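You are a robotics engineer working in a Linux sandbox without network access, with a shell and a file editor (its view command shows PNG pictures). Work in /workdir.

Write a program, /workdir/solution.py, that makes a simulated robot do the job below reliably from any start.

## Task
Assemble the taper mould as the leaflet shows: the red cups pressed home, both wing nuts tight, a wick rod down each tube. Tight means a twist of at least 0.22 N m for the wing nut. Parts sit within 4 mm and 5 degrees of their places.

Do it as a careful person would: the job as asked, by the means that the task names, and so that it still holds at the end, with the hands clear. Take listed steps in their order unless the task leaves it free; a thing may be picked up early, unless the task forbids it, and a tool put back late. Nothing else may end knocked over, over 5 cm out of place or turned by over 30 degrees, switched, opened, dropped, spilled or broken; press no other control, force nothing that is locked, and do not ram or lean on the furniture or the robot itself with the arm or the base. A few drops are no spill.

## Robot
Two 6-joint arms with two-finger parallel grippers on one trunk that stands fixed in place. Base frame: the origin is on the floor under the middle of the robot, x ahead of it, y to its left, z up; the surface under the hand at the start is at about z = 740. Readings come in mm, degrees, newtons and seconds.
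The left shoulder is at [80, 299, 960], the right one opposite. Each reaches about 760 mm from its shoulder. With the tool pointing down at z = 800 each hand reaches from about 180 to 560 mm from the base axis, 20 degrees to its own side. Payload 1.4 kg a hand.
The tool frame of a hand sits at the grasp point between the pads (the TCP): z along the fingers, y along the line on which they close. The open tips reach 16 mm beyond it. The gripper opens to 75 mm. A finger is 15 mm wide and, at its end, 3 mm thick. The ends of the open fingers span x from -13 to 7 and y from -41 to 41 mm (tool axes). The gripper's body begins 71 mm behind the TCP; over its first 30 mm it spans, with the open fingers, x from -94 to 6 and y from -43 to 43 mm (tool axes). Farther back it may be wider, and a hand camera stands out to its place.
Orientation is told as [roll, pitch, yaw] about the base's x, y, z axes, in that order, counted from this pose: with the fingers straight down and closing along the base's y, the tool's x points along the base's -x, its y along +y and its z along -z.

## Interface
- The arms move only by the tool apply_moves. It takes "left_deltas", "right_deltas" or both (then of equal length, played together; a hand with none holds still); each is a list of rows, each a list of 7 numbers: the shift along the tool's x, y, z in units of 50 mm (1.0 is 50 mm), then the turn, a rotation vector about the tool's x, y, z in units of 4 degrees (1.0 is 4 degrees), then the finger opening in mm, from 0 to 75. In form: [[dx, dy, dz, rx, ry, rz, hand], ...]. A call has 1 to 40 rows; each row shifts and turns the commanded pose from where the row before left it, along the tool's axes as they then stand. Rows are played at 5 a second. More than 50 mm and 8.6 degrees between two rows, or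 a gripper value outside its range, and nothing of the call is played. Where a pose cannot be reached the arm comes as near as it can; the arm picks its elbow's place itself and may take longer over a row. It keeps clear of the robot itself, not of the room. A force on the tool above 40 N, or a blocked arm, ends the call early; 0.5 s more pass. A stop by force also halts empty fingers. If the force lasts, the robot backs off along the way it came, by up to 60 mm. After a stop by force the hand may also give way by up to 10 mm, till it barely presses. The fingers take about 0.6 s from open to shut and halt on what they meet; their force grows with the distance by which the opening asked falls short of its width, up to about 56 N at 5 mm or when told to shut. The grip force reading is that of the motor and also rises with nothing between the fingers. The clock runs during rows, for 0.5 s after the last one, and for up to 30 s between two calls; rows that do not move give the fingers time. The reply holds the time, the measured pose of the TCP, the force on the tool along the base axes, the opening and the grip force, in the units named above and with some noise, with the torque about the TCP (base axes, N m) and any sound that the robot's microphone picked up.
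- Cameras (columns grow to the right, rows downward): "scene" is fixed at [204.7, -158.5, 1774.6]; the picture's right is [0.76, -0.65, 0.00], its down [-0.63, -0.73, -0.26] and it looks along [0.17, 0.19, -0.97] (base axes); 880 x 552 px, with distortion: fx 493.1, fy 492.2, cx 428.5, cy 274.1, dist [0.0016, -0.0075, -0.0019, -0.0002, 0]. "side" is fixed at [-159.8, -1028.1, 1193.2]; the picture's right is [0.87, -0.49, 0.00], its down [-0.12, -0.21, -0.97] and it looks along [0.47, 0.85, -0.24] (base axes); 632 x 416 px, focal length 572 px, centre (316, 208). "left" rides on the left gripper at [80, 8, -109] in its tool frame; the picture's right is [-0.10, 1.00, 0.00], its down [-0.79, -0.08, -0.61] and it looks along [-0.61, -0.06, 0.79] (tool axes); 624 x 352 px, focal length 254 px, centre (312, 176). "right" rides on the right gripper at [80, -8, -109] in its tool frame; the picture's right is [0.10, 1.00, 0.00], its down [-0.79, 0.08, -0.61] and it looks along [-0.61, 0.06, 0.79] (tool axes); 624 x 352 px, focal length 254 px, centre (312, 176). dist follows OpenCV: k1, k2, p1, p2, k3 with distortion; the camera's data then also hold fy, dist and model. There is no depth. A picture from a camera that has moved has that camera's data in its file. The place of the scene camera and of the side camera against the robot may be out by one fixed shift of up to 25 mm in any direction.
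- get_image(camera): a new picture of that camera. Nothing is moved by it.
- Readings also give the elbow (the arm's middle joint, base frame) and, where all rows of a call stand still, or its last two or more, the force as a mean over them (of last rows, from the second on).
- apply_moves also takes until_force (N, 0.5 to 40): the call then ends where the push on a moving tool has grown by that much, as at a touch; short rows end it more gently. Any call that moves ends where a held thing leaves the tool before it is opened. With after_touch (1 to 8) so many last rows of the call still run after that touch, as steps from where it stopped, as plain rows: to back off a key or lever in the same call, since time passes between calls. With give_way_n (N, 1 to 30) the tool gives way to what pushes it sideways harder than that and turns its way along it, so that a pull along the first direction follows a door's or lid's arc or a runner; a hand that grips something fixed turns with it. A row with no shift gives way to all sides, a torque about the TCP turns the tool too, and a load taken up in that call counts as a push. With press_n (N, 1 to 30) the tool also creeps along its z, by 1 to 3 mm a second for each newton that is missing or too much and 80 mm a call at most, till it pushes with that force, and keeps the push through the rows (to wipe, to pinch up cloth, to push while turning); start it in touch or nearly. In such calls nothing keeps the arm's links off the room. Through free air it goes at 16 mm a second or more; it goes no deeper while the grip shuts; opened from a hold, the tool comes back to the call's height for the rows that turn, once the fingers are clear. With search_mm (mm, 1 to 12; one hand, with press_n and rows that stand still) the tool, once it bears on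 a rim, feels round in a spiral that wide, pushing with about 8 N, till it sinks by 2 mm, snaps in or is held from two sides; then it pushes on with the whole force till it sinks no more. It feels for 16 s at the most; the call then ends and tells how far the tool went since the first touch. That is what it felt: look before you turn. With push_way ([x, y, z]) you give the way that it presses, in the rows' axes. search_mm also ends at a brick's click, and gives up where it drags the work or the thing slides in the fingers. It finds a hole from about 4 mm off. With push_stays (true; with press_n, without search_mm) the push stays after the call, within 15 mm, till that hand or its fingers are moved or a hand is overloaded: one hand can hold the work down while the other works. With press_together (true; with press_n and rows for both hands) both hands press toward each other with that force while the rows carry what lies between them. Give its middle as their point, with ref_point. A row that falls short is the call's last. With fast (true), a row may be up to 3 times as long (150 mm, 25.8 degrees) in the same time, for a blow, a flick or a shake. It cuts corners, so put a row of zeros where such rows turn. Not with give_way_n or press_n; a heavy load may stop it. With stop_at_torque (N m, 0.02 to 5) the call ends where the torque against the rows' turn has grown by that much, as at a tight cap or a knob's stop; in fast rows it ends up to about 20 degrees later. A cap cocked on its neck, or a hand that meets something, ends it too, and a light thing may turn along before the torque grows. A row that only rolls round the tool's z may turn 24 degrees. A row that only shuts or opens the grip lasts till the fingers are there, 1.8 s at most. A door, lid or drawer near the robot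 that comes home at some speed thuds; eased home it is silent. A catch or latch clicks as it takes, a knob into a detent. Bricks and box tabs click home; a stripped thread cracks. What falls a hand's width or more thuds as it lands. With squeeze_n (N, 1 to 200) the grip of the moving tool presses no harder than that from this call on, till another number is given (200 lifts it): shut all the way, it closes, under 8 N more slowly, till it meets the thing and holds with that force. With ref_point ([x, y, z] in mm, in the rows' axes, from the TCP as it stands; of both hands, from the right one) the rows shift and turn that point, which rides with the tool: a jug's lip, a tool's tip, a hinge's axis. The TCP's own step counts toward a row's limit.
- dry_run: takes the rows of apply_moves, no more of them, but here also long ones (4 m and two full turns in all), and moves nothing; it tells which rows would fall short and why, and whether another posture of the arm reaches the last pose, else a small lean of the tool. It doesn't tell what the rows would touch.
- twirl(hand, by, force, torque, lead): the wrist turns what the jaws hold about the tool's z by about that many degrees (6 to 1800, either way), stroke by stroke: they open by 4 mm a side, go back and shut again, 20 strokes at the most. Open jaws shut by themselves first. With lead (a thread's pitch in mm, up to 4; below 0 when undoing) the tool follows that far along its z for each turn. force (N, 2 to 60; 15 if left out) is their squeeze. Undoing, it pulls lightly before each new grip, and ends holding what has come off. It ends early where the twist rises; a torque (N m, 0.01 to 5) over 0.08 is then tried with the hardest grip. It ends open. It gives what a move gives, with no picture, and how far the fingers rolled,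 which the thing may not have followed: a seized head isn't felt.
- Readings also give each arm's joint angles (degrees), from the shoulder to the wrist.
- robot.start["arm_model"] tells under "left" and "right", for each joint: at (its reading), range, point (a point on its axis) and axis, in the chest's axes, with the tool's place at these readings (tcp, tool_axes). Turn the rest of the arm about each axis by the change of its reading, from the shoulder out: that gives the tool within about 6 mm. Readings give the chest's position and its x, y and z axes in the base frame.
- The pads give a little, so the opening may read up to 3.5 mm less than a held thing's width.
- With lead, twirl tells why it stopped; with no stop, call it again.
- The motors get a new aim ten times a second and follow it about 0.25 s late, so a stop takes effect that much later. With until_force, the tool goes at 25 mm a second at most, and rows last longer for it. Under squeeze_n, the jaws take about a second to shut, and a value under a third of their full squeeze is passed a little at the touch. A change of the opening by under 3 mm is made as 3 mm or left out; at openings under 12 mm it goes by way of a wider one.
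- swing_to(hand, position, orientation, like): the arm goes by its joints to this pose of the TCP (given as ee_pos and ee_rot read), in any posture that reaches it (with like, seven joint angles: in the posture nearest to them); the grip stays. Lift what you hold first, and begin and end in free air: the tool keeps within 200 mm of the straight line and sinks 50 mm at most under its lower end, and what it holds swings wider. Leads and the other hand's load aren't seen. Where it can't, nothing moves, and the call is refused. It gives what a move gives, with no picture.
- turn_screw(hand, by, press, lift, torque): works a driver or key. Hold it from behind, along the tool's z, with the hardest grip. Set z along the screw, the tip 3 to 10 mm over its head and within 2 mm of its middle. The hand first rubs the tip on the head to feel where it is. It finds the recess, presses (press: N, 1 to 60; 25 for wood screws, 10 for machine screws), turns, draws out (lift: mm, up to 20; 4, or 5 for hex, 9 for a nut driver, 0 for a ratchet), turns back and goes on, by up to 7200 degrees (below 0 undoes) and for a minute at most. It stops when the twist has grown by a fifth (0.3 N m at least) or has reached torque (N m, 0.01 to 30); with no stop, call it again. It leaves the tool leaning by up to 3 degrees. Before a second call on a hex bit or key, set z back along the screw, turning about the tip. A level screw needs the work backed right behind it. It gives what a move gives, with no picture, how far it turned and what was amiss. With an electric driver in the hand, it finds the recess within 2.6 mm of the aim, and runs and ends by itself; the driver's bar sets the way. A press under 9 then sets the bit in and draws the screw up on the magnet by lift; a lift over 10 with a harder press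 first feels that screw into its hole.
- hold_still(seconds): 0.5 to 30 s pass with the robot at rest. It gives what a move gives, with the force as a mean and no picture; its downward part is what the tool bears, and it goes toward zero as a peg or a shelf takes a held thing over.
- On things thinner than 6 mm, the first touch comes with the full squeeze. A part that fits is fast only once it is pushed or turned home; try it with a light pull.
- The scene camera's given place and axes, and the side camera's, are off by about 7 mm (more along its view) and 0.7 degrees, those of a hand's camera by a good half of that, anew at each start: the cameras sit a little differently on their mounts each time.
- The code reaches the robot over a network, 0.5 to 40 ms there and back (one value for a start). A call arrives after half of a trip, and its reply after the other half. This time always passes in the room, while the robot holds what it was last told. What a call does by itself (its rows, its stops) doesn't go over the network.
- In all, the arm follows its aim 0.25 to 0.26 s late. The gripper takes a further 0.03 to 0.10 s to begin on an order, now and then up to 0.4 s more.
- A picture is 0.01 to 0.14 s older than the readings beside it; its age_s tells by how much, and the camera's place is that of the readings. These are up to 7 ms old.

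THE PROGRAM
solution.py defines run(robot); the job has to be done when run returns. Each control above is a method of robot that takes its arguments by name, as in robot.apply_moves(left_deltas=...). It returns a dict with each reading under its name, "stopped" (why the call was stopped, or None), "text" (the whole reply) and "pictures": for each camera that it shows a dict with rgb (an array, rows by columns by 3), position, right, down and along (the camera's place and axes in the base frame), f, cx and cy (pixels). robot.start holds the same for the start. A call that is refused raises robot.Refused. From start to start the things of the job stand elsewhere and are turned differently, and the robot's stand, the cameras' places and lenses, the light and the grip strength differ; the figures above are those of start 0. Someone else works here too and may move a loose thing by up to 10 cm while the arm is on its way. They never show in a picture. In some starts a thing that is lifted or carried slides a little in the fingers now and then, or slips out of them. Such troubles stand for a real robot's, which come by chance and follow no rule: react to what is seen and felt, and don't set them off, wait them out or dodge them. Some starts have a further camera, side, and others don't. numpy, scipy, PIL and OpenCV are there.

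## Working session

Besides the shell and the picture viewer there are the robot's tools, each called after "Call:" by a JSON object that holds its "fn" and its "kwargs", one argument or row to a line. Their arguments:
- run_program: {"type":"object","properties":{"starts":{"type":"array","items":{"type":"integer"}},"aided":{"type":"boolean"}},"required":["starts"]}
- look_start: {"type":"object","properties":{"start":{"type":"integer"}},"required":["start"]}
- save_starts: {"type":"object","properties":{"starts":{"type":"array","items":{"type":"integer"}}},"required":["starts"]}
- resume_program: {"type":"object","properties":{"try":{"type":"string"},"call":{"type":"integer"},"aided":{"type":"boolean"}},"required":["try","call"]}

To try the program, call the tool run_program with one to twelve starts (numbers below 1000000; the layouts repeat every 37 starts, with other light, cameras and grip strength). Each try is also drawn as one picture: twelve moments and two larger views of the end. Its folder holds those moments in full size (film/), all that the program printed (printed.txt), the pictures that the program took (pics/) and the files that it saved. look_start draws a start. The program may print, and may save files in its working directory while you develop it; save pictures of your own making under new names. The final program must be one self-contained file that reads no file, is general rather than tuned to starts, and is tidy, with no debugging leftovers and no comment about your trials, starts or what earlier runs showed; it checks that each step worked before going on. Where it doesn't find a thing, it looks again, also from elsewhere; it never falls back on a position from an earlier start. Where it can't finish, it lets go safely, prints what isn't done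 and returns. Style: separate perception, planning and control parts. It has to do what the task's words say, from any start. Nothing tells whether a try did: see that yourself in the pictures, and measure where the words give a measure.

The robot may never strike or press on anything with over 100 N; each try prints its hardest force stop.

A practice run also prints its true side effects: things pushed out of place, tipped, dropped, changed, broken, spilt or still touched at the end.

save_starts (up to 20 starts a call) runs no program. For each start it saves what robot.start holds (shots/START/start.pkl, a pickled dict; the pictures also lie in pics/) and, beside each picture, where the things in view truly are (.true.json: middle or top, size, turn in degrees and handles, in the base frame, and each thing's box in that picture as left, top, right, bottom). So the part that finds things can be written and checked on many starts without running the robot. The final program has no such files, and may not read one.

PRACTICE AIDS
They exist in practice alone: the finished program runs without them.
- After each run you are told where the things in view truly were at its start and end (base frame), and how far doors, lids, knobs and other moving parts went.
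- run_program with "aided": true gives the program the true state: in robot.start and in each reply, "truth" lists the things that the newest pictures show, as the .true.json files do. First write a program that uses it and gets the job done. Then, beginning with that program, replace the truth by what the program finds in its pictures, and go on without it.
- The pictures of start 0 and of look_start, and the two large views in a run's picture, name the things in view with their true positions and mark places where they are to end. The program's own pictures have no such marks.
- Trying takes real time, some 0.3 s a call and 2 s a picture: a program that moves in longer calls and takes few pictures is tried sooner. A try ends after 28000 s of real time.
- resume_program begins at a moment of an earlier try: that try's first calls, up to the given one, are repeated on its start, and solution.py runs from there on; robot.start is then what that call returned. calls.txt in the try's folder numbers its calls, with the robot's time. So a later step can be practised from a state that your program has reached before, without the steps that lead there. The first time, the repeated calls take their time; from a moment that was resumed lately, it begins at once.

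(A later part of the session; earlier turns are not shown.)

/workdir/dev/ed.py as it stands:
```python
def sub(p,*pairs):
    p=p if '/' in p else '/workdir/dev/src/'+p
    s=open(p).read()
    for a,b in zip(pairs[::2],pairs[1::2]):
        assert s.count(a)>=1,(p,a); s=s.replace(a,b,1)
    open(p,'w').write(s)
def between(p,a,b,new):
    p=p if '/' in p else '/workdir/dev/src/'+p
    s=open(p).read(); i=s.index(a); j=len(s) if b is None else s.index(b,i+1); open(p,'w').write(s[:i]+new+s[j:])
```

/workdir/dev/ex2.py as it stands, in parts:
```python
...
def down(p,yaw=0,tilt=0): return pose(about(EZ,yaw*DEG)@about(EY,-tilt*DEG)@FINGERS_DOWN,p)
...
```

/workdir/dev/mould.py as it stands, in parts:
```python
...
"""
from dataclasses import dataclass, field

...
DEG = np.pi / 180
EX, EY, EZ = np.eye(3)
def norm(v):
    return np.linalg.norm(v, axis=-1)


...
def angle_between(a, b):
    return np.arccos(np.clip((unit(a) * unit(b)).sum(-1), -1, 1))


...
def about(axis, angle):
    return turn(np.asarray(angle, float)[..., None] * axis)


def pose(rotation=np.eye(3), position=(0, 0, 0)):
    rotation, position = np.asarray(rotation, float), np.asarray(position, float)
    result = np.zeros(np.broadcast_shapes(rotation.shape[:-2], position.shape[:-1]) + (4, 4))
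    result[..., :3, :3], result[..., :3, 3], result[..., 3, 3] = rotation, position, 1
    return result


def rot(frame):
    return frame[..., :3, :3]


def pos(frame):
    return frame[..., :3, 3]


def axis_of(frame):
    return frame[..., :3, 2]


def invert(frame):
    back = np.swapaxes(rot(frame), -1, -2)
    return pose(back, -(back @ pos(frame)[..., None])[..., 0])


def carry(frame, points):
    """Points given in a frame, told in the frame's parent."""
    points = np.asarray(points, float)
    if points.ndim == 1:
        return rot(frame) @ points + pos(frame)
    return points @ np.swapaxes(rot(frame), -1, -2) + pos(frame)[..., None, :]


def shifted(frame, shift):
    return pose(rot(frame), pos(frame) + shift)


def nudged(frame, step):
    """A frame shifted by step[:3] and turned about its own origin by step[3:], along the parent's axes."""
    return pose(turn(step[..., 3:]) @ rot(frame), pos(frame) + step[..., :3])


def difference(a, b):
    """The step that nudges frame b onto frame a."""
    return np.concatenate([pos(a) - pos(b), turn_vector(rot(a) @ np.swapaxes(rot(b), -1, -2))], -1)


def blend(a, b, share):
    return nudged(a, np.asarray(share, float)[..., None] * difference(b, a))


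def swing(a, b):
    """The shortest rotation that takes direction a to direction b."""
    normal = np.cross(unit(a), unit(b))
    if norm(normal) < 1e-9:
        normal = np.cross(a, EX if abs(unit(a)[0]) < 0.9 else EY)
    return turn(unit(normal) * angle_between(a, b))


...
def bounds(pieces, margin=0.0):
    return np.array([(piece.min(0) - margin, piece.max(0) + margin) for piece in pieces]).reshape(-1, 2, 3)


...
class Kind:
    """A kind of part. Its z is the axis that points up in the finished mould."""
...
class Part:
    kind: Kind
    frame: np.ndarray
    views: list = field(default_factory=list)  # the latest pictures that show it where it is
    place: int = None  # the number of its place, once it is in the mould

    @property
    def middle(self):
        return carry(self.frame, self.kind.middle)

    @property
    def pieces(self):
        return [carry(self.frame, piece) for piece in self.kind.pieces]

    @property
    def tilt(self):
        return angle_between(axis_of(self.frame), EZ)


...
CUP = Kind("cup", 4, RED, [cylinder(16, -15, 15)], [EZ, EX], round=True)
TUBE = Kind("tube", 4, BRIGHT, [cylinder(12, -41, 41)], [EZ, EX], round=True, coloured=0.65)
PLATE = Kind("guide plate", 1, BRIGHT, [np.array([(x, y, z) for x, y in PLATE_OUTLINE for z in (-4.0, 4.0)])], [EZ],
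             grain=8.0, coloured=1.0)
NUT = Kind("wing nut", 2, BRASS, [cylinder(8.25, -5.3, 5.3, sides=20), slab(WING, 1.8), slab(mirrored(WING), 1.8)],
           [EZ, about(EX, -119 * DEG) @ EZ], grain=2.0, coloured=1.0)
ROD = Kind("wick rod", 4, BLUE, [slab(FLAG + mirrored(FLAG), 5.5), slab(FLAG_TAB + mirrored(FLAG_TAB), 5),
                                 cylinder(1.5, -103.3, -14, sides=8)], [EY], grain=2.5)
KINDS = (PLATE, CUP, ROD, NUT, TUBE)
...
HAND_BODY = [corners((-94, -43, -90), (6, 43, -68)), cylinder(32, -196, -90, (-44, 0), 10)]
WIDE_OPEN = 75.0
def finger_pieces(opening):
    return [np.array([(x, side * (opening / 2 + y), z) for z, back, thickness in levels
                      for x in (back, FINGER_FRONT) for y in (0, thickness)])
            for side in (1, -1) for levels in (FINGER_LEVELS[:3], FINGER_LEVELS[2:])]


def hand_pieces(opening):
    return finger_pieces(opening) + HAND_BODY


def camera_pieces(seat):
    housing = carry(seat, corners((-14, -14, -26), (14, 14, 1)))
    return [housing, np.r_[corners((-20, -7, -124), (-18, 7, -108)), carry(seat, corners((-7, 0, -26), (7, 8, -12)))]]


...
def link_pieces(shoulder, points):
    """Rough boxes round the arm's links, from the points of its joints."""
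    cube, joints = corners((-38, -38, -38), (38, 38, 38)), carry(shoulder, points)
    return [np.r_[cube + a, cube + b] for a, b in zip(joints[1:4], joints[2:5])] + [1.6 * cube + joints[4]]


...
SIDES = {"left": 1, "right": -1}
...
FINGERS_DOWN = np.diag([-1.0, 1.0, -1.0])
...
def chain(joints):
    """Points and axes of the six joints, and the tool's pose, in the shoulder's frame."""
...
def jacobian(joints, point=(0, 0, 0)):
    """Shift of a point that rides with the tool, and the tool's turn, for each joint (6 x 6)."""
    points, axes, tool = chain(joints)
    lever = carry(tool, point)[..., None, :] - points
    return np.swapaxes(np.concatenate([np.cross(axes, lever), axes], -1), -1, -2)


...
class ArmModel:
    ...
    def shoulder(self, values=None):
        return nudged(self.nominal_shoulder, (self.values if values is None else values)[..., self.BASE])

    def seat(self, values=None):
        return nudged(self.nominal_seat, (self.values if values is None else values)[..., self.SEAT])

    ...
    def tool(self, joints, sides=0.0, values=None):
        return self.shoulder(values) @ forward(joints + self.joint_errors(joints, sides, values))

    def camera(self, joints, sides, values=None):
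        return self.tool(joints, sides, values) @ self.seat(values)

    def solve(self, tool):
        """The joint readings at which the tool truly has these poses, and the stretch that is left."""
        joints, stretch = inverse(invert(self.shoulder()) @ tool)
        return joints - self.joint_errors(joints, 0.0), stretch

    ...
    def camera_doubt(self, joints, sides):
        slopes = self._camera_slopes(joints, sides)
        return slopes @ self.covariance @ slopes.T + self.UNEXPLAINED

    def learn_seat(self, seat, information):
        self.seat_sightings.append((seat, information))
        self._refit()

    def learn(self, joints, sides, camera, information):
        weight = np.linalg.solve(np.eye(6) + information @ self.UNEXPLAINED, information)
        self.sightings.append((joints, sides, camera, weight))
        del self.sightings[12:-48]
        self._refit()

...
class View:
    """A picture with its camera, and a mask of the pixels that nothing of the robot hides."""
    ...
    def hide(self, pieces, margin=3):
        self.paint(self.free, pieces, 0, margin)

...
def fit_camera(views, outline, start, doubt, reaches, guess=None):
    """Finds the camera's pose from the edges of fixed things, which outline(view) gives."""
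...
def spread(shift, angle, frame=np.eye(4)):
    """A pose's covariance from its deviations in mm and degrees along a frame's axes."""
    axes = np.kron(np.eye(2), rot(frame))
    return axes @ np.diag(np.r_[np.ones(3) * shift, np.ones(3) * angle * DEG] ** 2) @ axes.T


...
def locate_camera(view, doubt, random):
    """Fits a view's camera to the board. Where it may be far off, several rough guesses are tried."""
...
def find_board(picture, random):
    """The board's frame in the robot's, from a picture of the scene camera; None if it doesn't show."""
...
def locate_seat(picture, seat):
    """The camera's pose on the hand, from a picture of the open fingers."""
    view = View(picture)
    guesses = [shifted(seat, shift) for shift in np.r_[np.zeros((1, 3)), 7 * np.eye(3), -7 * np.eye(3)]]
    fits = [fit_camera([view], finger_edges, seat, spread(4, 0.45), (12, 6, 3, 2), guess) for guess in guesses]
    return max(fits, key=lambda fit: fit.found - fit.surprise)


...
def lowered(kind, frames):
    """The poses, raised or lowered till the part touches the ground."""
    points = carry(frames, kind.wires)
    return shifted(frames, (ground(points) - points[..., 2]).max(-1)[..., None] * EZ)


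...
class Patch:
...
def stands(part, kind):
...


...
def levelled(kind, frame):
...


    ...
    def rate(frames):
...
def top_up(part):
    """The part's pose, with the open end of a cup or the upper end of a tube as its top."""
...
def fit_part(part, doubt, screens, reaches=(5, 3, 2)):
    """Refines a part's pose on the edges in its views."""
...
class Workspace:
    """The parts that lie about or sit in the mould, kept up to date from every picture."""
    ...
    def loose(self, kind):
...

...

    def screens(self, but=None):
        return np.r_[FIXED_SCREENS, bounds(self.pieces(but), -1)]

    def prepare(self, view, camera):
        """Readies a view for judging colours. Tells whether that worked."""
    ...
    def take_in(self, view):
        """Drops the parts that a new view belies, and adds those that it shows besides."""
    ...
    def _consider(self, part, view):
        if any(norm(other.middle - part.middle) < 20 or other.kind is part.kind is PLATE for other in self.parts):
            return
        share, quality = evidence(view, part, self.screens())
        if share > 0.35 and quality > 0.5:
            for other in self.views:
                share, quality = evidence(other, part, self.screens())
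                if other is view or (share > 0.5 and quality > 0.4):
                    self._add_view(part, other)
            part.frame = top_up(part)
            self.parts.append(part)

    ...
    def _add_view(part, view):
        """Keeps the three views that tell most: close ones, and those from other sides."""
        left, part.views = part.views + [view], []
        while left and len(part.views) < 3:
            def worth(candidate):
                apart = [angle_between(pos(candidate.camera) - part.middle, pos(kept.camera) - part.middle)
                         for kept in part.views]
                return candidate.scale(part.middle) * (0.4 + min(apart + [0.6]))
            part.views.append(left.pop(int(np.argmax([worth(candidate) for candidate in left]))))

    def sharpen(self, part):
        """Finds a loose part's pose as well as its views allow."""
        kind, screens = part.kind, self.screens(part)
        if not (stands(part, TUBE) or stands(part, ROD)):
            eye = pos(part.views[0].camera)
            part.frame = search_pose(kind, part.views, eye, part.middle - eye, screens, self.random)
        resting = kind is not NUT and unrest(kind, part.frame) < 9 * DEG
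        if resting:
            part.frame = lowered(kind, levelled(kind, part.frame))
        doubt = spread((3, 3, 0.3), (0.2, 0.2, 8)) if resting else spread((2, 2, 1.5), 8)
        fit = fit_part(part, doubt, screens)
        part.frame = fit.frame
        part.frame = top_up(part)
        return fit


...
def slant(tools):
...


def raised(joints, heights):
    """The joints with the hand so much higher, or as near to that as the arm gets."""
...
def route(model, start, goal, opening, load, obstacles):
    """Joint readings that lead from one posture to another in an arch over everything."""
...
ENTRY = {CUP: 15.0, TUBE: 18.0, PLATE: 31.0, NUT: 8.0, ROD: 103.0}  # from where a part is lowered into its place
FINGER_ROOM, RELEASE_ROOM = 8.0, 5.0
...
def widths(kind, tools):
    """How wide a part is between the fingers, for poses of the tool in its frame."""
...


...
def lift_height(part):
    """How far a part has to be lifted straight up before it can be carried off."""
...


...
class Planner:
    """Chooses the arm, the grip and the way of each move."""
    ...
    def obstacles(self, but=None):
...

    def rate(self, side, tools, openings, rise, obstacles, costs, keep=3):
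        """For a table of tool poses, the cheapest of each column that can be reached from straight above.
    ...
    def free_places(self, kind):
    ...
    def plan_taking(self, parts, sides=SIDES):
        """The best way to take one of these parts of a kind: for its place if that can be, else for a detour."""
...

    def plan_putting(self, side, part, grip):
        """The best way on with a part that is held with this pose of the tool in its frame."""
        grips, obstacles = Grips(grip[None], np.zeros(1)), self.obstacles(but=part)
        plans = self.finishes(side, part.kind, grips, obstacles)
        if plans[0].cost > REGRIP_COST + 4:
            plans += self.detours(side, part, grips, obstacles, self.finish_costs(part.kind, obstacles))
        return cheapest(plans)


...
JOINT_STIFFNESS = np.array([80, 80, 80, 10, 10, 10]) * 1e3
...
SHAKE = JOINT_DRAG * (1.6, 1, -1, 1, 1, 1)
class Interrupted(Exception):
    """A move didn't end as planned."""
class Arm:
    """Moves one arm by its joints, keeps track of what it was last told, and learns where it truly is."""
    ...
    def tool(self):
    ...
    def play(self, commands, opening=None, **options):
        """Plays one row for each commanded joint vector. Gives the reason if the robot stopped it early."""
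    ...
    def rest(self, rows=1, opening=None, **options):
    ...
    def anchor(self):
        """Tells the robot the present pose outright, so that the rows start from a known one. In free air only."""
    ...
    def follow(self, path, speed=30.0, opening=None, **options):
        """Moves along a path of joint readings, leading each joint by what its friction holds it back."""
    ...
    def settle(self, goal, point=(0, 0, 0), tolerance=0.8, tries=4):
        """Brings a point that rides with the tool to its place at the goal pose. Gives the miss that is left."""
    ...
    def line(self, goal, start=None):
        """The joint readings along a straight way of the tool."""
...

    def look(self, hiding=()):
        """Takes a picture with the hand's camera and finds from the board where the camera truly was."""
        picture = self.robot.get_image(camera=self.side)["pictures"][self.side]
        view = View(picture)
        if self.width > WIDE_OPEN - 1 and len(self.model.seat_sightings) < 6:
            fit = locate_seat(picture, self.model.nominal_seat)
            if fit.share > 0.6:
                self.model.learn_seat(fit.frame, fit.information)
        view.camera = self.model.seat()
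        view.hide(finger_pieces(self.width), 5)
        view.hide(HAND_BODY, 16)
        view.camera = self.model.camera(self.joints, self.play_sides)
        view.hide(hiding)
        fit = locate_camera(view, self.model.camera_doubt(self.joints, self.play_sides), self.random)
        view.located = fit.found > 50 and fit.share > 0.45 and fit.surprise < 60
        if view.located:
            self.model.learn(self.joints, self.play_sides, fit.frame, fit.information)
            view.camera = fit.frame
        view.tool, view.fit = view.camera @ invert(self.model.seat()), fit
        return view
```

```bash
cd /workdir; python3 - <<'E'
import sys; sys.path.insert(0,'dev')
from ed import *
between('m_arm.py','    def look(self, hiding=()):',None,'''    def creep(self, goal, step=2.0, **options):
        """Moves slowly and straight, trembling, so that friction neither bends the way nor jams a fit."""
        count = int(norm(pos(goal) - pos(self.tool)) / step) + 1
        shares = np.minimum(np.arange(1, count + 4) / count, 1)
        path = self.model.solve(blend(self.tool, goal, shares))[0]
        swings = np.r_[(-1.0) ** np.arange(count), 0.8 * (-1.0) ** np.arange(count, count + 2), 0]
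        return self.play(path + self.bias + swings[:, None] * SHAKE, **options)

    def yielding(self, force, point=(0, 0, 0), torque=(0, 0, 0)):
        """How far the command has to lead the joints for the tool to exert this force (N) and torque (N m)."""
        axes = rot(self.model.shoulder())
        return np.r_[force @ axes, 1e3 * (torque @ axes)] @ jacobian(self.joints, point) / JOINT_STIFFNESS

    def heard(self, sound):
        return any(line.startswith("heard") and sound in line for line in self.reply["text"].splitlines())

    def picture(self):
        """A view of the hand's camera, with the hand itself hidden, placed by what is known of the arm."""
        picture = self.robot.get_image(camera=self.side)["pictures"][self.side]
        view = View(picture)
        if self.width > WIDE_OPEN - 1 and len(self.model.seat_sightings) < 6:
            fit = locate_seat(picture, self.model.nominal_seat)
            if fit.share > 0.6:
                self.model.learn_seat(fit.frame, fit.information)
        view.camera = self.model.seat()
        view.hide(finger_pieces(self.width), 5)
        view.hide(HAND_BODY, 16)
        view.camera = self.model.camera(self.joints, self.play_sides)
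        return view

    def locate(self, view):
        """Finds from the board where the camera of the latest view truly was. Tells whether that worked."""
        fit = locate_camera(view, self.model.camera_doubt(self.joints, self.play_sides), self.random)
        view.fit = fit
        if fit.found < 50 or fit.share < 0.45 or fit.surprise > 60:
            return False
        self.model.learn(self.joints, self.play_sides, fit.frame, fit.information)
        view.camera = fit.frame
        return True
''')
open('dev/src/f_parts.py','a').write('''

def aligned(kind, frame, like):
    """Of the poses that look the same for a kind of part, the nearest to another."""
    if kind is TUBE and axis_of(frame) @ axis_of(like) < 0:
        frame = frame @ pose(about(EX, np.pi))
    if kind.round:
        return pose(swing(axis_of(like), axis_of(frame)) @ rot(like), pos(frame))
    return frame @ pose(about(EZ, np.pi * (frame[:3, 0] @ like[:3, 0] < 0)))


def fit_held(view, seat, kind, frame, opening):
    """The pose of a held part in the tool's frame, which is thought to be the given one."""
    close = copy.copy(view)
    close.camera, close.free = seat, np.ones_like(view.free)
    part, screens = Part(kind, frame, [close]), bounds(finger_pieces(opening) + HAND_BODY)
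    return fit_part(part, spread((1.2, 0.6, 1.2), (1.0, 2.0, 1.0)), screens, (6, 3, 2))
''')
sub('a_geometry.py','from dataclasses','import copy\nfrom dataclasses')
E
cat > dev/src/n_hand.py <<'E'
# ======================================================================================================
# Control: handling parts
# ======================================================================================================

SQUEEZE = {CUP: 12, TUBE: 25, PLATE: 45, NUT: 25, ROD: 20}
PARKED = np.array([65, -10, 0, 0, 0, 0]) * DEG


class Hand:
    """An arm at work: it travels, looks, takes parts and puts them down."""

    def __init__(self, arm, workspace, planner):
        self.arm, self.workspace, self.planner = arm, workspace, planner
        self.part = self.grip = None
        self.parked = False

    def check(self, stopped):
        if stopped:
            raise Interrupted(stopped)

    def slide(self, goal, speed=10.0):
        self.check(self.arm.follow(self.arm.line(goal), speed))

    def rise(self, height, speed=12.0):
        self.slide(shifted(self.arm.tool, height * EZ), speed)

    def travel(self, joints, opening=None):
        arm = self.arm
        load = carry(invert(self.grip), self.part.kind.wires) if self.part else np.zeros((0, 3))
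        width = max(arm.width, opening or 0)
        path = route(arm.model, arm.joints, joints, width, load, self.planner.obstacles())
        self.parked = False
        self.check(arm.follow(path, 26 if self.part else 34, opening))

    def hover(self, tool, height, opening=None):
        self.travel(raised(self.arm.model.solve(tool)[0], np.array(height)), opening)

    def park(self):
        if not self.parked:
            self.travel(PARKED * (SIDES[self.arm.side], 1, 1, 1, 1, 1))
            self.parked = True

    def observe(self):
        """Takes a picture and learns from it where the arm, what it holds and the other parts are."""
        arm, view = self.arm, self.arm.picture()
        if self.part:
            fit = fit_held(view, arm.model.seat(), self.part.kind, invert(self.grip), arm.width)
            self.grip, view.held = invert(fit.frame), fit
            view.hide([carry(arm.tool @ fit.frame, piece) for piece in self.part.kind.pieces], 8)
        view.hide(self.workspace.pieces_in_mould(), 1)
        if arm.locate(view) and self.workspace.prepare(view, arm.side):
            self.workspace.take_in(view)
        return view

    def take(self, plan):
        arm, part = self.arm, plan.part
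        for height in (75.0, 28.0):
            self.hover(plan.tool, height, plan.opening)
            self.observe()
            plan = self.planner.revised(plan)
        arm.settle(shifted(plan.tool, 14 * EZ), tolerance=1.5, tries=2)
        self.check(arm.creep(plan.tool, 3.0))
        self.check(arm.rest(opening=0, squeeze_n=SQUEEZE[part.kind]))
        miss = difference(invert(plan.tool) @ arm.tool, np.eye(4)) * (1, 0, 1, 0, 1, 0)
        self.workspace.parts.remove(part)
        self.part, self.grip = part, plan.grip @ nudged(np.eye(4), miss)
        self.observe()
        self.rise(lift_height(part))

    def let_go(self, place=None):
        arm, part = self.arm, self.part
        part.frame, part.views, part.place = arm.tool @ invert(self.grip), [], place
        self.check(arm.rest(opening=widths(part.kind, self.grip) + 2 * RELEASE_ROOM))
        self.workspace.parts.append(part)
        self.part = self.grip = None
        return part

    def put_down(self, plan):
        self.hover(plan.goal @ self.grip, lift_height(Part(self.part.kind, plan.goal)))
        self.observe()
        self.arm.settle(shifted(plan.goal, 10 * EZ) @ self.grip, tolerance=1.5, tries=1)
        self.check(self.arm.creep(plan.goal @ self.grip, 3.0))
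        part = self.let_go()
        part.frame = lowered(part.kind, levelled(part.kind, part.frame))
        self.rise(30)

    def foot(self):
        """The middle of the held part's lower end, in the tool's frame."""
        return carry(invert(self.grip), self.part.kind.vertices[:, 2].min() * EZ)

    def aim(self, goal):
        """Brings the held part right above its place."""
        arm, height = self.arm, ENTRY[self.part.kind]
        self.hover(goal @ self.grip, height + 6)
        self.observe()
        for _ in range(2):
            arm.settle(shifted(goal, height * EZ) @ self.grip, self.foot())
            self.observe()
            if norm((carry(arm.tool, self.foot()) - pos(goal))[:2]) < 1.0:
                break

    def height_over(self, goal):
        return pos(self.arm.tool @ invert(self.grip))[2] - pos(goal)[2]

    def press(self, forces, sound=None):
        """Pushes the held part straight down with growing force. Tells whether the sound was heard."""
        arm, heard = self.arm, False
        start, lead, last = arm.joints + arm.bias, arm.yielding(-EZ, self.foot()), 0
        for force in forces:
            self.check(arm.play(start + np.linspace(last, force, 4)[[1, 2, 3, 3], None] * lead))
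            heard, last = sound is not None and arm.heard(sound), force
            if heard:
                break
        self.check(arm.play(start + np.linspace(last, 0, 5)[1:, None] * lead))
        return heard

    def insert(self, plan):
        arm, kind = self.arm, self.part.kind
        self.aim(plan.goal)
        self.check(arm.creep(shifted(plan.goal, -6 * EZ) @ self.grip, 6.0 if kind is ROD else 2.0))
        if kind is CUP:
            self.check(arm.rest(opening=0, squeeze_n=45))
            self.press((15, 22, 27, 31, 35), "snap")
        if kind is TUBE:
            self.press((8, 14))
        part = self.let_go(plan.place)
        part.frame = plan.goal
        self.rise(30)
        self.observe()
E
cat > dev/src/p_job.py <<'E'
# ======================================================================================================
# The job
# ======================================================================================================

# Where each hand looks first, for the left one: the TCP's place, then the tool's tilt and roll in degrees.
SURVEY = (((-60, 260, 960), 0, 0), ((-20, 300, 960), 0, -90), ((-20, 300, 950), 5, 80), ((-40, 60, 950), 10, 0),
          ((-20, 60, 940), 15, -60), ((-60, 0, 930), 25, 50), ((-40, 150, 920), 0, 10))


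class Job:
    def __init__(self, robot):
        self.robot, self.random = robot, np.random.default_rng(0)
        self.board = find_board(robot.start["pictures"]["scene"], self.random)
        self.workspace = Workspace(self.board, self.random)
        arms = {side: Arm(robot, side, self.board, self.random) for side in SIDES}
        self.planner = Planner(self.workspace, {side: arm.model for side, arm in arms.items()})
        self.hands = {side: Hand(arm, self.workspace, self.planner) for side, arm in arms.items()}

    def hand(self, side):
        """The hand of a side, with the other one out of its way."""
        for other in self.hands.values():
            if other.arm.side != side:
                other.park()
        return self.hands[side]

    def overview(self):
        for hand in self.hands.values():
            hand.park()
        view = View(self.robot.get_image(camera="scene")["pictures"]["scene"], invert(self.board))
        for hand in self.hands.values():
            arm = hand.arm
            view.hide(link_pieces(arm.model.shoulder(), chain(arm.joints)[0]), 4)
            view.hide([carry(arm.tool, piece) for piece in hand_pieces(arm.width) + camera_pieces(arm.model.seat())], 4)
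        view.camera = fit_camera([view], board_edges, view.camera, spread(20, 1.5), (10, 6, 3, 3)).frame
        if self.workspace.prepare(view, "scene"):
            self.workspace.take_in(view)

    def survey(self, side):
        hand, mirror = self.hand(side), SIDES[side]
        model = hand.arm.model
        for place, tilt, roll in SURVEY:
            place = np.array(place) * (1, mirror, 1)
            x, y, _ = place - pos(model.shoulder())
            rotation = about(EZ, np.arctan2(y, x)) @ about(EY, -tilt * DEG) @ about(EZ, mirror * roll * DEG)
            hand.travel(raised(model.solve(pose(rotation @ FINGERS_DOWN, place))[0], np.array(0.0)), WIDE_OPEN)
            hand.observe()

    def begin(self):
        for hand in self.hands.values():
            hand.arm.anchor()
        self.overview()
        for side in SIDES:
            self.survey(side)

    def step(self, kind):
        """Moves one part of a kind: into its place, or to where it can be taken better."""
        parts = self.workspace.loose(kind)
        for part in parts:
            self.workspace.sharpen(part)
        taking = self.planner.plan_taking(parts)
        if not np.isfinite(taking.cost):
            raise Interrupted("out of reach")
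        hand = self.hand(taking.side)
        hand.take(taking)
        putting = self.planner.plan_putting(taking.side, hand.part, hand.grip)
        if putting.place is None:
            hand.put_down(putting)
        else:
            hand.insert(putting)
E
python3 - <<'E'
import sys; sys.path.insert(0,'/workdir/dev')
from ed import *
sub('g_workspace.py','''    def screens(self''','''    def pieces_in_mould(self):
        return [piece for part in self.parts if part.place is not None for piece in part.pieces]

    def screens(self''',
'''        kind, screens = part.kind, self.screens(part)
        if not (stands''','''        kind, screens, before = part.kind, self.screens(part), part.frame
        if part.sharp or not part.views:
            return
        if not (stands''',
'''        part.frame = top_up(part)
        return fit''','''        part.frame, part.sharp = aligned(kind, top_up(part), before), True''',
'''left, part.views = part.views + [view], []''','''left, part.views, part.sharp = part.views + [view], [], False''')
sub('b_shapes.py','''    place: int = None  # the number of its place, once it is in the mould
''','''    place: int = None  # the number of its place, once it is in the mould
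    sharp: bool = False  # whether its pose has been fitted to these views
''')
sub('i_plans.py','''    def plan_putting(self''','''    def revised(self, plan):
        """A plan to take a part, made to fit what the latest picture shows of it."""
        part, before = plan.part, plan.part.frame
        if part not in self.workspace.parts:
            raise Interrupted("the part isn't where it was")
        self.workspace.sharpen(part)
        change = difference(part.frame, before)
        plan.tool = part.frame @ invert(before) @ plan.tool
        if stands(part, ROD) or stands(part, TUBE):
            plan.tool = pose(rot(before @ invert(part.frame) @ plan.tool), pos(plan.tool))
        cost = self.rate(plan.side, plan.tool[None, None], plan.opening, lift_height(part), self.obstacles(), 0.0)[0]
        if norm(change[:3]) > 15 or norm(change[3:]) > 15 * DEG or not np.isfinite(cost):
            raise Interrupted("the part lies otherwise than it seemed")
        return plan

    def plan_putting(self''')
E
cat > dev/harness.py <<'E'
"""dev harness: logging, checkpoints, truth comparison"""
import sys,pickle,time,os,traceback,functools
sys.path.insert(0,'/workdir/dev')
import importlib.util,shutil
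if not os.path.exists('mould.py') and os.getcwd()!='/workdir': shutil.copy('/workdir/dev/mould.py','mould_used.py')
import mould
from mould import *
cv2.setNumThreads(1)
np.set_printoptions(precision=1,suppress=True,linewidth=220)
NAME={'cup':CUP,'tube':TUBE,'nut':NUT,'rod':ROD,'plate':PLATE}
KN={k.name:k for k in KINDS}
Kind.__reduce__=lambda self:(kind_named,(self.name,))
def kind_named(n): return KN[n]
class St: calls=0; t=0; truth=[]; base=None; log=None; rec=[]; nv=0; job=None
def log(*a):
    if St.log is None: St.log=open('log.txt','w')
    print(f'{St.calls:4d} {St.t:4.0f}',*a,file=St.log,flush=True)
class Spy:
    def __init__(s,r): s.r=r; s.start=r.start; s.Refused=r.Refused; s.note(r.start)
    def note(s,rep):
        St.t=rep.get('t',St.t) or St.t
        T=rep.get('truth')
        if T is not None and St.base is not None:
            T=T['things'] if isinstance(T,dict) else T
            St.truth=[(next((k for n,k in NAME.items() if n in t['name']),None),np.array(t['centre'])-St.base,t['yaw'],t['tilt']) for t in T]
    def __getattr__(s,n):
        if n=='r': raise AttributeError
        f=getattr(s.r,n)
        def g(**k):
            rep=f(**k); St.calls+=1; s.note(rep)
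            snd=[l for l in rep['text'].split('\n') if l.startswith('heard')]
            if snd or rep.get('stopped'): log('   !!',rep.get('stopped') or '',*snd)
            return rep
        return g
    def __reduce__(s): return (int,(0,))
def centre(kind,frame): V=kind.vertices; return carry(frame,(V.min(0)+V.max(0))/2)
def vs_truth(kind,frame):
    c=centre(kind,frame); L=[t for t in St.truth if t[0] is kind]
    s=f'{kind.name.split()[-1]} {c} tilt {angle_between(axis_of(frame),EZ)/DEG:.0f}'
    if L:
        t=min(L,key=lambda t:norm(t[1]-c))
        if norm(t[1]-c)<40: s+=f' err {c-t[1]} ttilt {t[3]} tyaw {t[2]:.0f}'
    return s
def state(a):
    return f'tcp {pos(a.tool)} sl {slant(a.tool)/DEG:.0f} F {a.force} M {(a.moment*100).round().astype(int)} w {a.width} g {a.grip_force:.0f}'
def wrap(cls,name,after=None,before=None):
    if not hasattr(cls,name): return
    f=getattr(cls,name)
    @functools.wraps(f)
    def g(self,*a,**k):
        if before: before(self,*a,**k)
        t0=time.process_time(); r=f(self,*a,**k); St.cpu=time.process_time()-t0
        if after: after(self,r,*a,**k)
        return r
    setattr(cls,name,g)
def held(h): return ' held '+vs_truth(h.part.kind,h.arm.tool@invert(h.grip)) if h.part else ''
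def after_observe(h,v,*a,**k):
    f=getattr(v,'fit',None); s=f'  look{St.nv} {h.arm.side[0]} '+(f'{f.found}/{f.sought} s{f.surprise:.0f}' if f else '')+f' cpu{St.cpu:.1f}'
    if h.part and hasattr(v,'held'): s+=f' hf {v.held.found}/{v.held.sought} s{v.held.surprise:.0f}'+held(h)
    log(s+' n='+''.join(str(len(h.workspace.loose(k))) for k in(CUP,TUBE,PLATE,NUT,ROD)))
    os.makedirs('views',exist_ok=True)
    w=copy.copy(v); w.likenesses={}; w.rgb=cv2.imencode('.png',v.rgb)[1]; w.free=cv2.imencode('.png',v.free)[1]
    w.side,w.width,w.seat,w.tool,w.truth=h.arm.side,h.arm.width,h.arm.model.seat(),h.arm.tool,St.truth
    w.hold=(h.part.kind,h.grip) if h.part else None; w.parts=[(p.kind,p.frame,p.place) for p in h.workspace.parts]
    pickle.dump(w,open(f'views/{St.nv:03d}.pkl','wb')); St.nv+=1
def load_view(path):
    w=pickle.load(open(path,'rb')); w.rgb=cv2.imdecode(w.rgb,1); w.free=cv2.imdecode(w.free,0); return w
def after_play(a,r,*x,**k): St.rec.append((St.calls,St.t,a.side,a.command,a.joints,a.bias,a.force,a.moment,a.width,a.tool))
def checkpoint(job,*a,**k):
    if not St.ck: return
    os.makedirs('ck',exist_ok=True)
    for h in job.hands.values(): h.arm.reply={k:v for k,v in h.arm.reply.items() if k!='pictures'}
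    pickle.dump((job,St.calls,St.base),open(f'ck/{St.calls}.pkl','wb')); log('checkpoint',St.calls)
St.ck=True
View.__getstate__=lambda v:{**v.__dict__,'likenesses':{}}
def resume(robot,path):
    job,St.calls,St.base=pickle.load(open(path,'rb')); job.robot=Spy(robot)
    for h in job.hands.values(): h.arm.robot=job.robot
    return job
def finish(): pickle.dump(St.rec,open('rec.pkl','wb')); log('cpu',round(time.process_time()))
def install():
    wrap(Hand,'observe',after_observe); wrap(Arm,'play',after_play)
    wrap(Arm,'settle',lambda a,r,*x,**k:log('  settled',r,state(a)))
    wrap(Arm,'creep',lambda a,r,g,*x,**k:log('  crept',pos(a.tool)-pos(g),state(a)))
    wrap(Hand,'take',lambda h,r,p:log(' took',state(h.arm)),lambda h,p:log('TAKE',p.side,vs_truth(p.part.kind,p.part.frame),f'cost {p.cost:.1f} slant {slant(p.tool)/DEG:.0f} open {p.opening:.0f}'))
    wrap(Planner,'revised',lambda P,r,p:log('  revised',vs_truth(p.part.kind,p.part.frame)))
    wrap(Planner,'plan_taking',lambda P,r,*a,**k:log(f'planned cpu{St.cpu:.1f} {r.cost:.1f}'))
    wrap(Planner,'plan_putting',lambda P,r,s,p,g:log(f' PUT {r.place} cost {r.cost:.1f} cpu{St.cpu:.1f}',*( (pos(r.goal),f'slant {slant(r.goal@g)/DEG:.0f}') if r.goal is not None else ())))
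    wrap(Hand,'press',lambda h,r,*a,**k:log('  pressed',r,state(h.arm)))
    wrap(Hand,'let_go',lambda h,r,*a,**k:log('  let go',vs_truth(r.kind,r.frame),state(h.arm)))
def spy(robot):
    T=robot.start.get('truth')
    if T is not None:
        T=T['things'] if isinstance(T,dict) else T
        c=[t for t in T if t['name']=='guide plate'][0]['centre']; St.base=np.array([c[0]-127,c[1],0.])
    return Spy(robot)
def inventory(job):
    for p in job.workspace.parts: log('   *',p.place,vs_truth(p.kind,p.frame))
E
cat > solution.py <<'E'
import sys
sys.path.insert(0,'/workdir/dev')
from harness import *
install()
def run(robot):
    job=Job(spy(robot))
    try:
        job.begin(); inventory(job)
        for kind in (CUP,TUBE,PLATE):
            checkpoint(job)
            for n in range(9):
                if not job.planner.free_places(kind): break
                try: job.step(kind)
                except Interrupted as e:
                    log('INTERRUPTED',e)
                    if any(h.part for h in job.hands.values()): raise
        checkpoint(job)
    except Exception as e:
        log(traceback.format_exc()); print(repr(e))
    finish()
E
python3 dev/build.py; cd /workdir/tmp && python3 -c "
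import sys; sys.path.insert(0,'/workdir/dev')
from harness import *; install()"
```

```text
2009 lines
```

Call:
{"fn": "run_program", "kwargs": {
  "starts": [10,21],
  "aided": true
}}

```text
start 10: the program ran to its end; ended at 444 s after 256 calls; force stops 0; side effects: none; picture: runs/011_start10/film.png
truly, at the start (base frame, mm): mould tube middle [316.0, 139.0, 794.0], turned -107.0 degrees; wick rod middle [364.0, -289.0, 810.0], turned -90.0 degrees; mould tube middle [420.0, 390.0, 794.0], turned 165.0 degrees; wick rod middle [434.0, -290.0, 810.0], turned -90.0 degrees; mould tube middle [327.0, 198.0, 794.0], turned -40.0 degrees; wick rod middle [504.0, -290.0, 810.0], turned -90.0 degrees; mould tube middle [467.0, 391.0, 794.0], turned -138.0 degrees; wick rod middle [576.0, -290.0, 810.0], turned -90.0 degrees; guide plate middle [587.0, 30.0, 771.0], turned -90.0 degrees; tip cup middle [326.0, 260.0, 768.0], turned -70.0 degrees; tip cup middle [371.0, -63.0, 768.0], turned -24.0 degrees; tip cup middle [616.0, 292.0, 768.0], turned -66.0 degrees; tip cup middle [363.0, 81.0, 768.0], turned -9.0 degrees; wing nut middle [435.0, -241.0, 760.0], turned 135.0 degrees; wing nut middle [504.0, -230.0, 760.0], turned 17.0 degrees; mould base middle [460.0, 30.0, 812.0], turned -90.0 degrees
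truly, at the end (base frame, mm): mould tube middle [460.0, 108.0, 826.0], turned -93.0 degrees; wick rod middle [364.0, -289.0, 810.0], turned -90.0 degrees; mould tube middle [460.0, -48.0, 826.0], turned 105.0 degrees; wick rod middle [434.0, -290.0, 810.0], turned -90.0 degrees; mould tube middle [459.0, 57.0, 826.0], turned -41.0 degrees; wick rod middle [504.0, -290.0, 810.0], turned -90.0 degrees; mould tube middle [460.0, 4.0, 826.0], turned 162.0 degrees; wick rod middle [576.0, -290.0, 810.0], turned -90.0 degrees; guide plate middle [587.0, 30.0, 771.0], turned -90.0 degrees; tip cup middle [459.0, 56.0, 782.0], turned -173.0 degrees; tip cup middle [460.0, -48.0, 782.0], turned 25.0 degrees; tip cup middle [460.0, 4.0, 782.0], turned -102.0 degrees; tip cup middle [460.0, 108.0, 782.0], turned -7.0 degrees; wing nut middle [435.0, -241.0, 760.0], turned 135.0 degrees; wing nut middle [504.0, -230.0, 760.0], turned 17.0 degrees; mould base middle [460.0, 30.0, 812.0], turned -90.0 degrees

start 21: the program ran to its end; ended at 470 s after 274 calls; force stops 0; side effects: none; picture: runs/011_start21/film.png
truly, at the start (base frame, mm): mould tube middle [307.0, 32.0, 794.0], turned -78.0 degrees; wick rod middle [314.0, -290.0, 810.0], turned -90.0 degrees; mould tube middle [302.0, 103.0, 794.0], turned 42.0 degrees; wick rod middle [384.0, -291.0, 810.0], turned -90.0 degrees; mould tube middle [350.0, 403.0, 794.0], turned 107.0 degrees; wick rod middle [454.0, -290.0, 810.0], turned -90.0 degrees; mould tube middle [471.0, 233.0, 794.0], turned 96.0 degrees; wick rod middle [526.0, -290.0, 810.0], turned -90.0 degrees; guide plate middle [537.0, 30.0, 771.0], turned -90.0 degrees; tip cup middle [310.0, 187.0, 768.0], turned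 26.0 degrees; tip cup middle [472.0, 374.0, 768.0], turned 51.0 degrees; tip cup middle [568.0, 440.0, 756.0], turned 0.0 degrees; tip cup middle [571.0, 347.0, 768.0], turned 150.0 degrees; wing nut middle [306.0, -217.0, 760.0], turned 176.0 degrees; wing nut middle [364.0, -210.0, 760.0], turned 123.0 degrees; mould base middle [410.0, 30.0, 812.0], turned -90.0 degrees
truly, at the end (base frame, mm): mould tube middle [410.0, -48.0, 826.0], turned -93.0 degrees; wick rod middle [314.0, -289.0, 810.0], turned -90.0 degrees; mould tube middle [410.0, 108.0, 826.0], turned 55.0 degrees; wick rod middle [384.0, -291.0, 810.0], turned -90.0 degrees; mould tube middle [410.0, 4.0, 827.0], turned 63.0 degrees; wick rod middle [454.0, -290.0, 810.0], turned -90.0 degrees; mould tube middle [410.0, 56.0, 826.0], turned 66.0 degrees; wick rod middle [526.0, -290.0, 810.0], turned -90.0 degrees; guide plate middle [537.0, 30.0, 771.0], turned -90.0 degrees; tip cup middle [410.0, 4.0, 783.0], turned 14.0 degrees; tip cup middle [410.0, 108.0, 782.0], turned 0.0 degrees; tip cup middle [410.0, -48.0, 782.0], turned 155.0 degrees; tip cup middle [410.0, 56.0, 782.0], turned 97.0 degrees; wing nut middle [306.0, -217.0, 760.0], turned 176.0 degrees; wing nut middle [364.0, -210.0, 760.0], turned 123.0 degrees; mould base middle [410.0, 30.0, 812.0], turned -90.0 degrees
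```

```bash
cd /workdir; cut -c1-190 runs/011_start10/log.txt | sed -n '1,62p'; echo ...; tail -n 42 runs/011_start10/log.txt | cut -c1-190
```

```text
   7   12   look0 l 331/367 s2 cpu0.6 n=44124
   9   16   look1 l 303/316 s4 cpu0.4 n=44124
  11   22   look2 l 108/116 s1 cpu0.2 n=44124
  13   27   look3 l 321/397 s2 cpu0.4 n=44114
  15   30   look4 l 352/396 s2 cpu0.4 n=44124
  17   34   look5 l 327/388 s3 cpu0.4 n=44124
  19   37   look6 l 349/390 s0 cpu0.4 n=44124
  22   44   look7 r 386/418 s1 cpu0.8 n=44124
  24   48   look8 r 403/424 s2 cpu0.6 n=44124
  26   55   look9 r 130/143 s1 cpu0.6 n=44124
  28   60   look10 r 305/373 s3 cpu0.4 n=45124
  30   63   look11 r 378/391 s2 cpu0.2 n=45124
  32   67   look12 r 345/381 s1 cpu0.3 n=45124
  34   69   look13 r 344/383 s2 cpu0.4 n=45124
  34   69    * None plate [127.   0. 771.] tilt 0 err [0. 0. 0.] ttilt 0 tyaw -90
  34   69    * None rod [ -96. -320.  810.] tilt 0 err [ 0. -1. -0.] ttilt 1 tyaw -90
  34   69    * None rod [ -26. -320.  810.] tilt 0 err [ 0.  0. -0.] ttilt 1 tyaw -90
  34   69    * None rod [  44. -320.  810.] tilt 0 err [ 0.  0. -0.] ttilt 1 tyaw -90
  34   69    * None rod [ 116. -320.  810.] tilt 0 err [ 0.  0. -0.] ttilt 1 tyaw -90
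  34   69    * None cup [157.9 262.5 768. ] tilt 0 err [1.9 0.5 0. ] ttilt 0 tyaw -66
  34   69    * None cup [-133.8  230.7  768. ] tilt 0 err [0.2 0.7 0. ] ttilt 0 tyaw -70
  34   69    * None cup [-88.5 -94.2 768. ] tilt 0 err [ 0.5 -1.2  0. ] ttilt 0 tyaw -24
  34   69    * None cup [-96.2  50.5 768. ] tilt 0 err [ 0.8 -0.5  0. ] ttilt 0 tyaw -9
  34   69    * None nut [ -25.  -269.1  760.3] tilt 119 err [0.  1.9 0.3] ttilt 119 tyaw 135
  34   69    * None tube [-143.   108.5  794. ] tilt 0 err [ 1.  -0.5  0. ] ttilt 0 tyaw -107
  34   69    * None tube [-132.5  168.5  794. ] tilt 0 err [0.5 0.5 0. ] ttilt 0 tyaw -40
  34   69    * None tube [-39.5 359.  794. ] tilt 0 err [ 0.5 -1.   0. ] ttilt 0 tyaw 165
  34   69    * None tube [  8.5 360.5 794. ] tilt 0 err [ 1.5 -0.5  0. ] ttilt 0 tyaw -138
  34   69    * None nut [  43.9 -260.2  760.3] tilt 119 err [-0.1 -0.2  0.3] ttilt 119 tyaw 17
  34   69    * None tube [-224.8  283.6  752. ] tilt 90
  34   69 checkpoint 34
  34   69 planned cpu0.5 0.6
  35   75 TAKE left cup [-97.   50.4 767.9] tilt 0 err [-0.  -0.6 -0.1] ttilt 0 tyaw -9 cost 0.6 slant 0 open 48
  37   79   look14 l 232/265 s2 cpu0.4 n=45124
  37   79   revised cup [-96.9  50.5 767.9] tilt 0 err [ 0.1 -0.5 -0.1] ttilt 0 tyaw -9
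  39   81   look15 l 180/215 s11 cpu0.4 n=45124
  39   81   revised cup [-96.9  51.  767.6] tilt 0 err [ 0.1 -0.  -0.4] ttilt 0 tyaw -9
  40   83   settled [-1.3 -0.5  0.9] tcp [-99.   51.  801.5] sl 0 F [-0.5  0.3  0.7] M [ 2 -3  0] w 48.0 g 0
  41   86   crept [ 0.7 -0.5  3.5] tcp [-97.  51. 790.] sl 0 F [-1.1  0.6  0.8] M [-1 -6  0] w 48.0 g 0
  43   88   look16 l 143/158 s6 cpu0.4 hf 26/104 s4 held cup [-95.8  49.9 766.4] tilt 3 err [ 1.2 -1.1 -1.6] ttilt 0 tyaw -9 n=35124
  44   90  took tcp [-97.5  51.3 818.7] sl 0 F [-0.9 -0.3 -0.7] M [ 1  0 -2] w 24.3 g 10
  44   90  PUT 3 cost 0.0 cpu0.0 [  0.  78. 782.] slant 3
  46   92   look17 l 210/234 s2 cpu0.3 hf 40/102 s1 held cup [ -4.2  79.5 798.3] tilt 1 err [ 1.8  0.5 -1.7] ttilt 4 tyaw -7 n=35124
  50  101   settled [0.8 0.  1.5] tcp [  0.1  77.6 822.4] sl 2 F [ 2.  -0.6  0.2] M [ 3  1 -4] w 24.3 g 10
  51  101   look18 l 214/241 s3 cpu0.4 hf 34/99 s1 held cup [  1.3  77.8 797.8] tilt 2 err [ 3.3 -0.2 -3.2] ttilt 2 tyaw -7 n=35124
  54  108   settled [0.4 0.1 1.3] tcp [ -0.3  77.6 822.7] sl 4 F [0.3 0.  0.6] M [0 2 5] w 24.3 g 10
  55  108   look19 l 210/233 s7 cpu0.3 hf 36/99 s1 held cup [  0.7  78.1 797.6] tilt 1 err [ 3.7  0.1 -3.4] ttilt 4 tyaw -7 n=35124
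  56  112   crept [ 3.1 -0.3  4.5] tcp [  1.9  76.8 805.4] sl 3 F [ 1.2 -0.3  1.4] M [4 0 4] w 30.9 g 15
  60  117    !!  heard: snap
  61  118   pressed True tcp [  0.3  77.1 803.8] sl 3 F [-0.5 -0.3 -0.5] M [-8 -4  3] w 31.1 g 46
  62  119   let go cup [  1.7  77.8 778.9] tilt 1 err [ 1.7 -0.2 -3.1] ttilt 0 tyaw -7 tcp [  0.8  77.6 803.9] sl 3 F [ 0.3 -0.6  0.1] M [-1 -2  0] w 42.1 g 0
  64  121   look20 l 206/235 s7 cpu0.3 n=35124
  64  121 planned cpu0.4 0.7
  64  121 TAKE left cup [-134.1  229.7  768. ] tilt 0 err [-0.1 -0.3 -0. ] ttilt 0 tyaw -70 cost 0.7 slant 0 open 48
  66  126   look21 l 142/171 s2 cpu0.2 n=34124
  66  126   revised cup [-133.6  230.3  768. ] tilt 0 err [0.4 0.3 0. ] ttilt 0 tyaw -70
  68  127   look22 l 78/101 s1 cpu0.2 n=34124
  68  127   revised cup [-133.3  230.4  768. ] tilt 0 err [ 0.7  0.4 -0. ] ttilt 0 tyaw -70
  69  130   settled [ 1.1 -0.4  0.4] tcp [-133.   229.5  801.3] sl 0 F [-0.4 -0.1 -0.1] M [-2  0  0] w 48.1 g 0
  70  132   crept [ 1.7 -0.2  0.9] tcp [-132.5  229.7  787.9] sl 0 F [0.5 0.2 0.4] M [4 2 1] w 48.1 g 0
  72  134   look23 l 54/73 s2 cpu0.2 hf 34/102 s6 held cup [-132.3  230.8  765.7] tilt 3 err [ 1.7  0.8 -2.3] ttilt 0 tyaw -71 n=25124
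  73  135  took tcp [-133.8  229.8  816.9] sl 0 F [-0.2  0.1 -2. ] M [ 4 -1  2] w 23.7 g 11
...
 229  400   pressed False tcp [ -3.3 -22.2 856.1] sl 17 F [ 0.1 -0.6  1.6] M [ 2  5 -3] w 23.1 g 21
 230  401   let go tube [  1.7 -27.4 824.5] tilt 1 err [ 1.7 -1.4 -1.5] ttilt 0 tyaw 162 tcp [ -3.9 -21.3 855.9] sl 16 F [-1.1  0.1 -0.1] M [ 2 -3 -1] w 34.2 g 0
 232  402   look60 l 127/189 s1 cpu0.4 n=03124
 232  402 planned cpu0.2 0.8
 232  402 TAKE left tube [-39.6 360.2 793.6] tilt 0 err [ 0.4  0.2 -0.4] ttilt 0 tyaw 165 cost 0.8 slant 23 open 40
 234  406   look61 l 99/135 s1 cpu0.3 n=03124
 234  406   revised tube [-39.7 360.2 793.5] tilt 0 err [ 0.3  0.2 -0.5] ttilt 0 tyaw 165
 236  408   look62 l 75/108 s2 cpu0.2 n=03124
 236  408   revised tube [-39.7 360.2 793.5] tilt 0 err [ 0.3  0.2 -0.5] ttilt 0 tyaw 165
 238  412   settled [1.1 1.3 1.4] tcp [-42.5 361.5 835.5] sl 23 F [-1.5 -0.5  0.7] M [0 0 1] w 40.2 g 0
 239  415   crept [0.1 1.5 2. ] tcp [-43.5 361.7 822.1] sl 23 F [0.1 0.2 0.7] M [1 1 1] w 40.2 g 0
 241  417   look63 l 49/77 s5 cpu0.0 hf 58/61 s2 held tube [-38.7 361.8 792.4] tilt 1 err [ 1.3  0.8 -1.6] ttilt 1 tyaw 165 n=02124
 242  418  took tcp [-44.5 361.2 851. ] sl 22 F [ 1.1  0.1 -1.5] M [-2  1  2] w 22.8 g 22
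 242  418  PUT 0 cost 0.5 cpu0.0 [  0. -78. 826.] slant 24
 244  424   look64 l 91/142 s4 cpu0.4 hf 61/61 s1 held tube [ -3.1 -77.3 839.9] tilt 1 err [ 1.9 -3.3 -1.1] ttilt 1 tyaw 105 n=02124
 248  433   settled [-0.5  1.1 -1.3] tcp [ -3.7 -71.3 872.6] sl 23 F [ 0.1  0.1 -0.5] M [ 0 -1 -1] w 22.8 g 22
 249  433   look65 l 89/140 s1 cpu0.4 hf 61/61 s0 held tube [ -0.1 -77.8 842.5] tilt 0 err [ 1.9 -2.8 -2.5] ttilt 0 tyaw 105 n=02124
 250  437   crept [-0.3 -2.8  5.7] tcp [ -3.9 -74.3 855.9] sl 24 F [-1.5  2.4 -0.1] M [-3 -2 -1] w 22.8 g 23
 253  441   pressed False tcp [ -2.4 -72.3 854.1] sl 24 F [-0.4  0.8 -1.3] M [-1 -2  0] w 22.8 g 22
 254  442   let go tube [  1.5 -79.1 824. ] tilt 1 err [ 1.5 -1.1 -2. ] ttilt 0 tyaw 105 tcp [ -3.2 -73.5 854.3] sl 24 F [-0.1 -0.3 -1. ] M [-1  0  0] w 34.8 g 0
 256  444   look66 l 97/150 s8 cpu0.4 n=02124
 256  444 checkpoint 256
 256  444 planned cpu0.1 inf
 256  444 INTERRUPTED out of reach
 256  444 planned cpu0.1 inf
 256  444 INTERRUPTED out of reach
 256  444 planned cpu0.1 inf
 256  444 INTERRUPTED out of reach
 256  444 planned cpu0.1 inf
 256  444 INTERRUPTED out of reach
 256  444 planned cpu0.1 inf
 256  444 INTERRUPTED out of reach
 256  444 planned cpu0.1 inf
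 256  444 INTERRUPTED out of reach
 256  444 planned cpu0.1 inf
 256  444 INTERRUPTED out of reach
 256  444 planned cpu0.1 inf
 256  444 INTERRUPTED out of reach
 256  444 planned cpu0.1 inf
 256  444 INTERRUPTED out of reach
 256  444 checkpoint 256
 256  444 cpu 32
```

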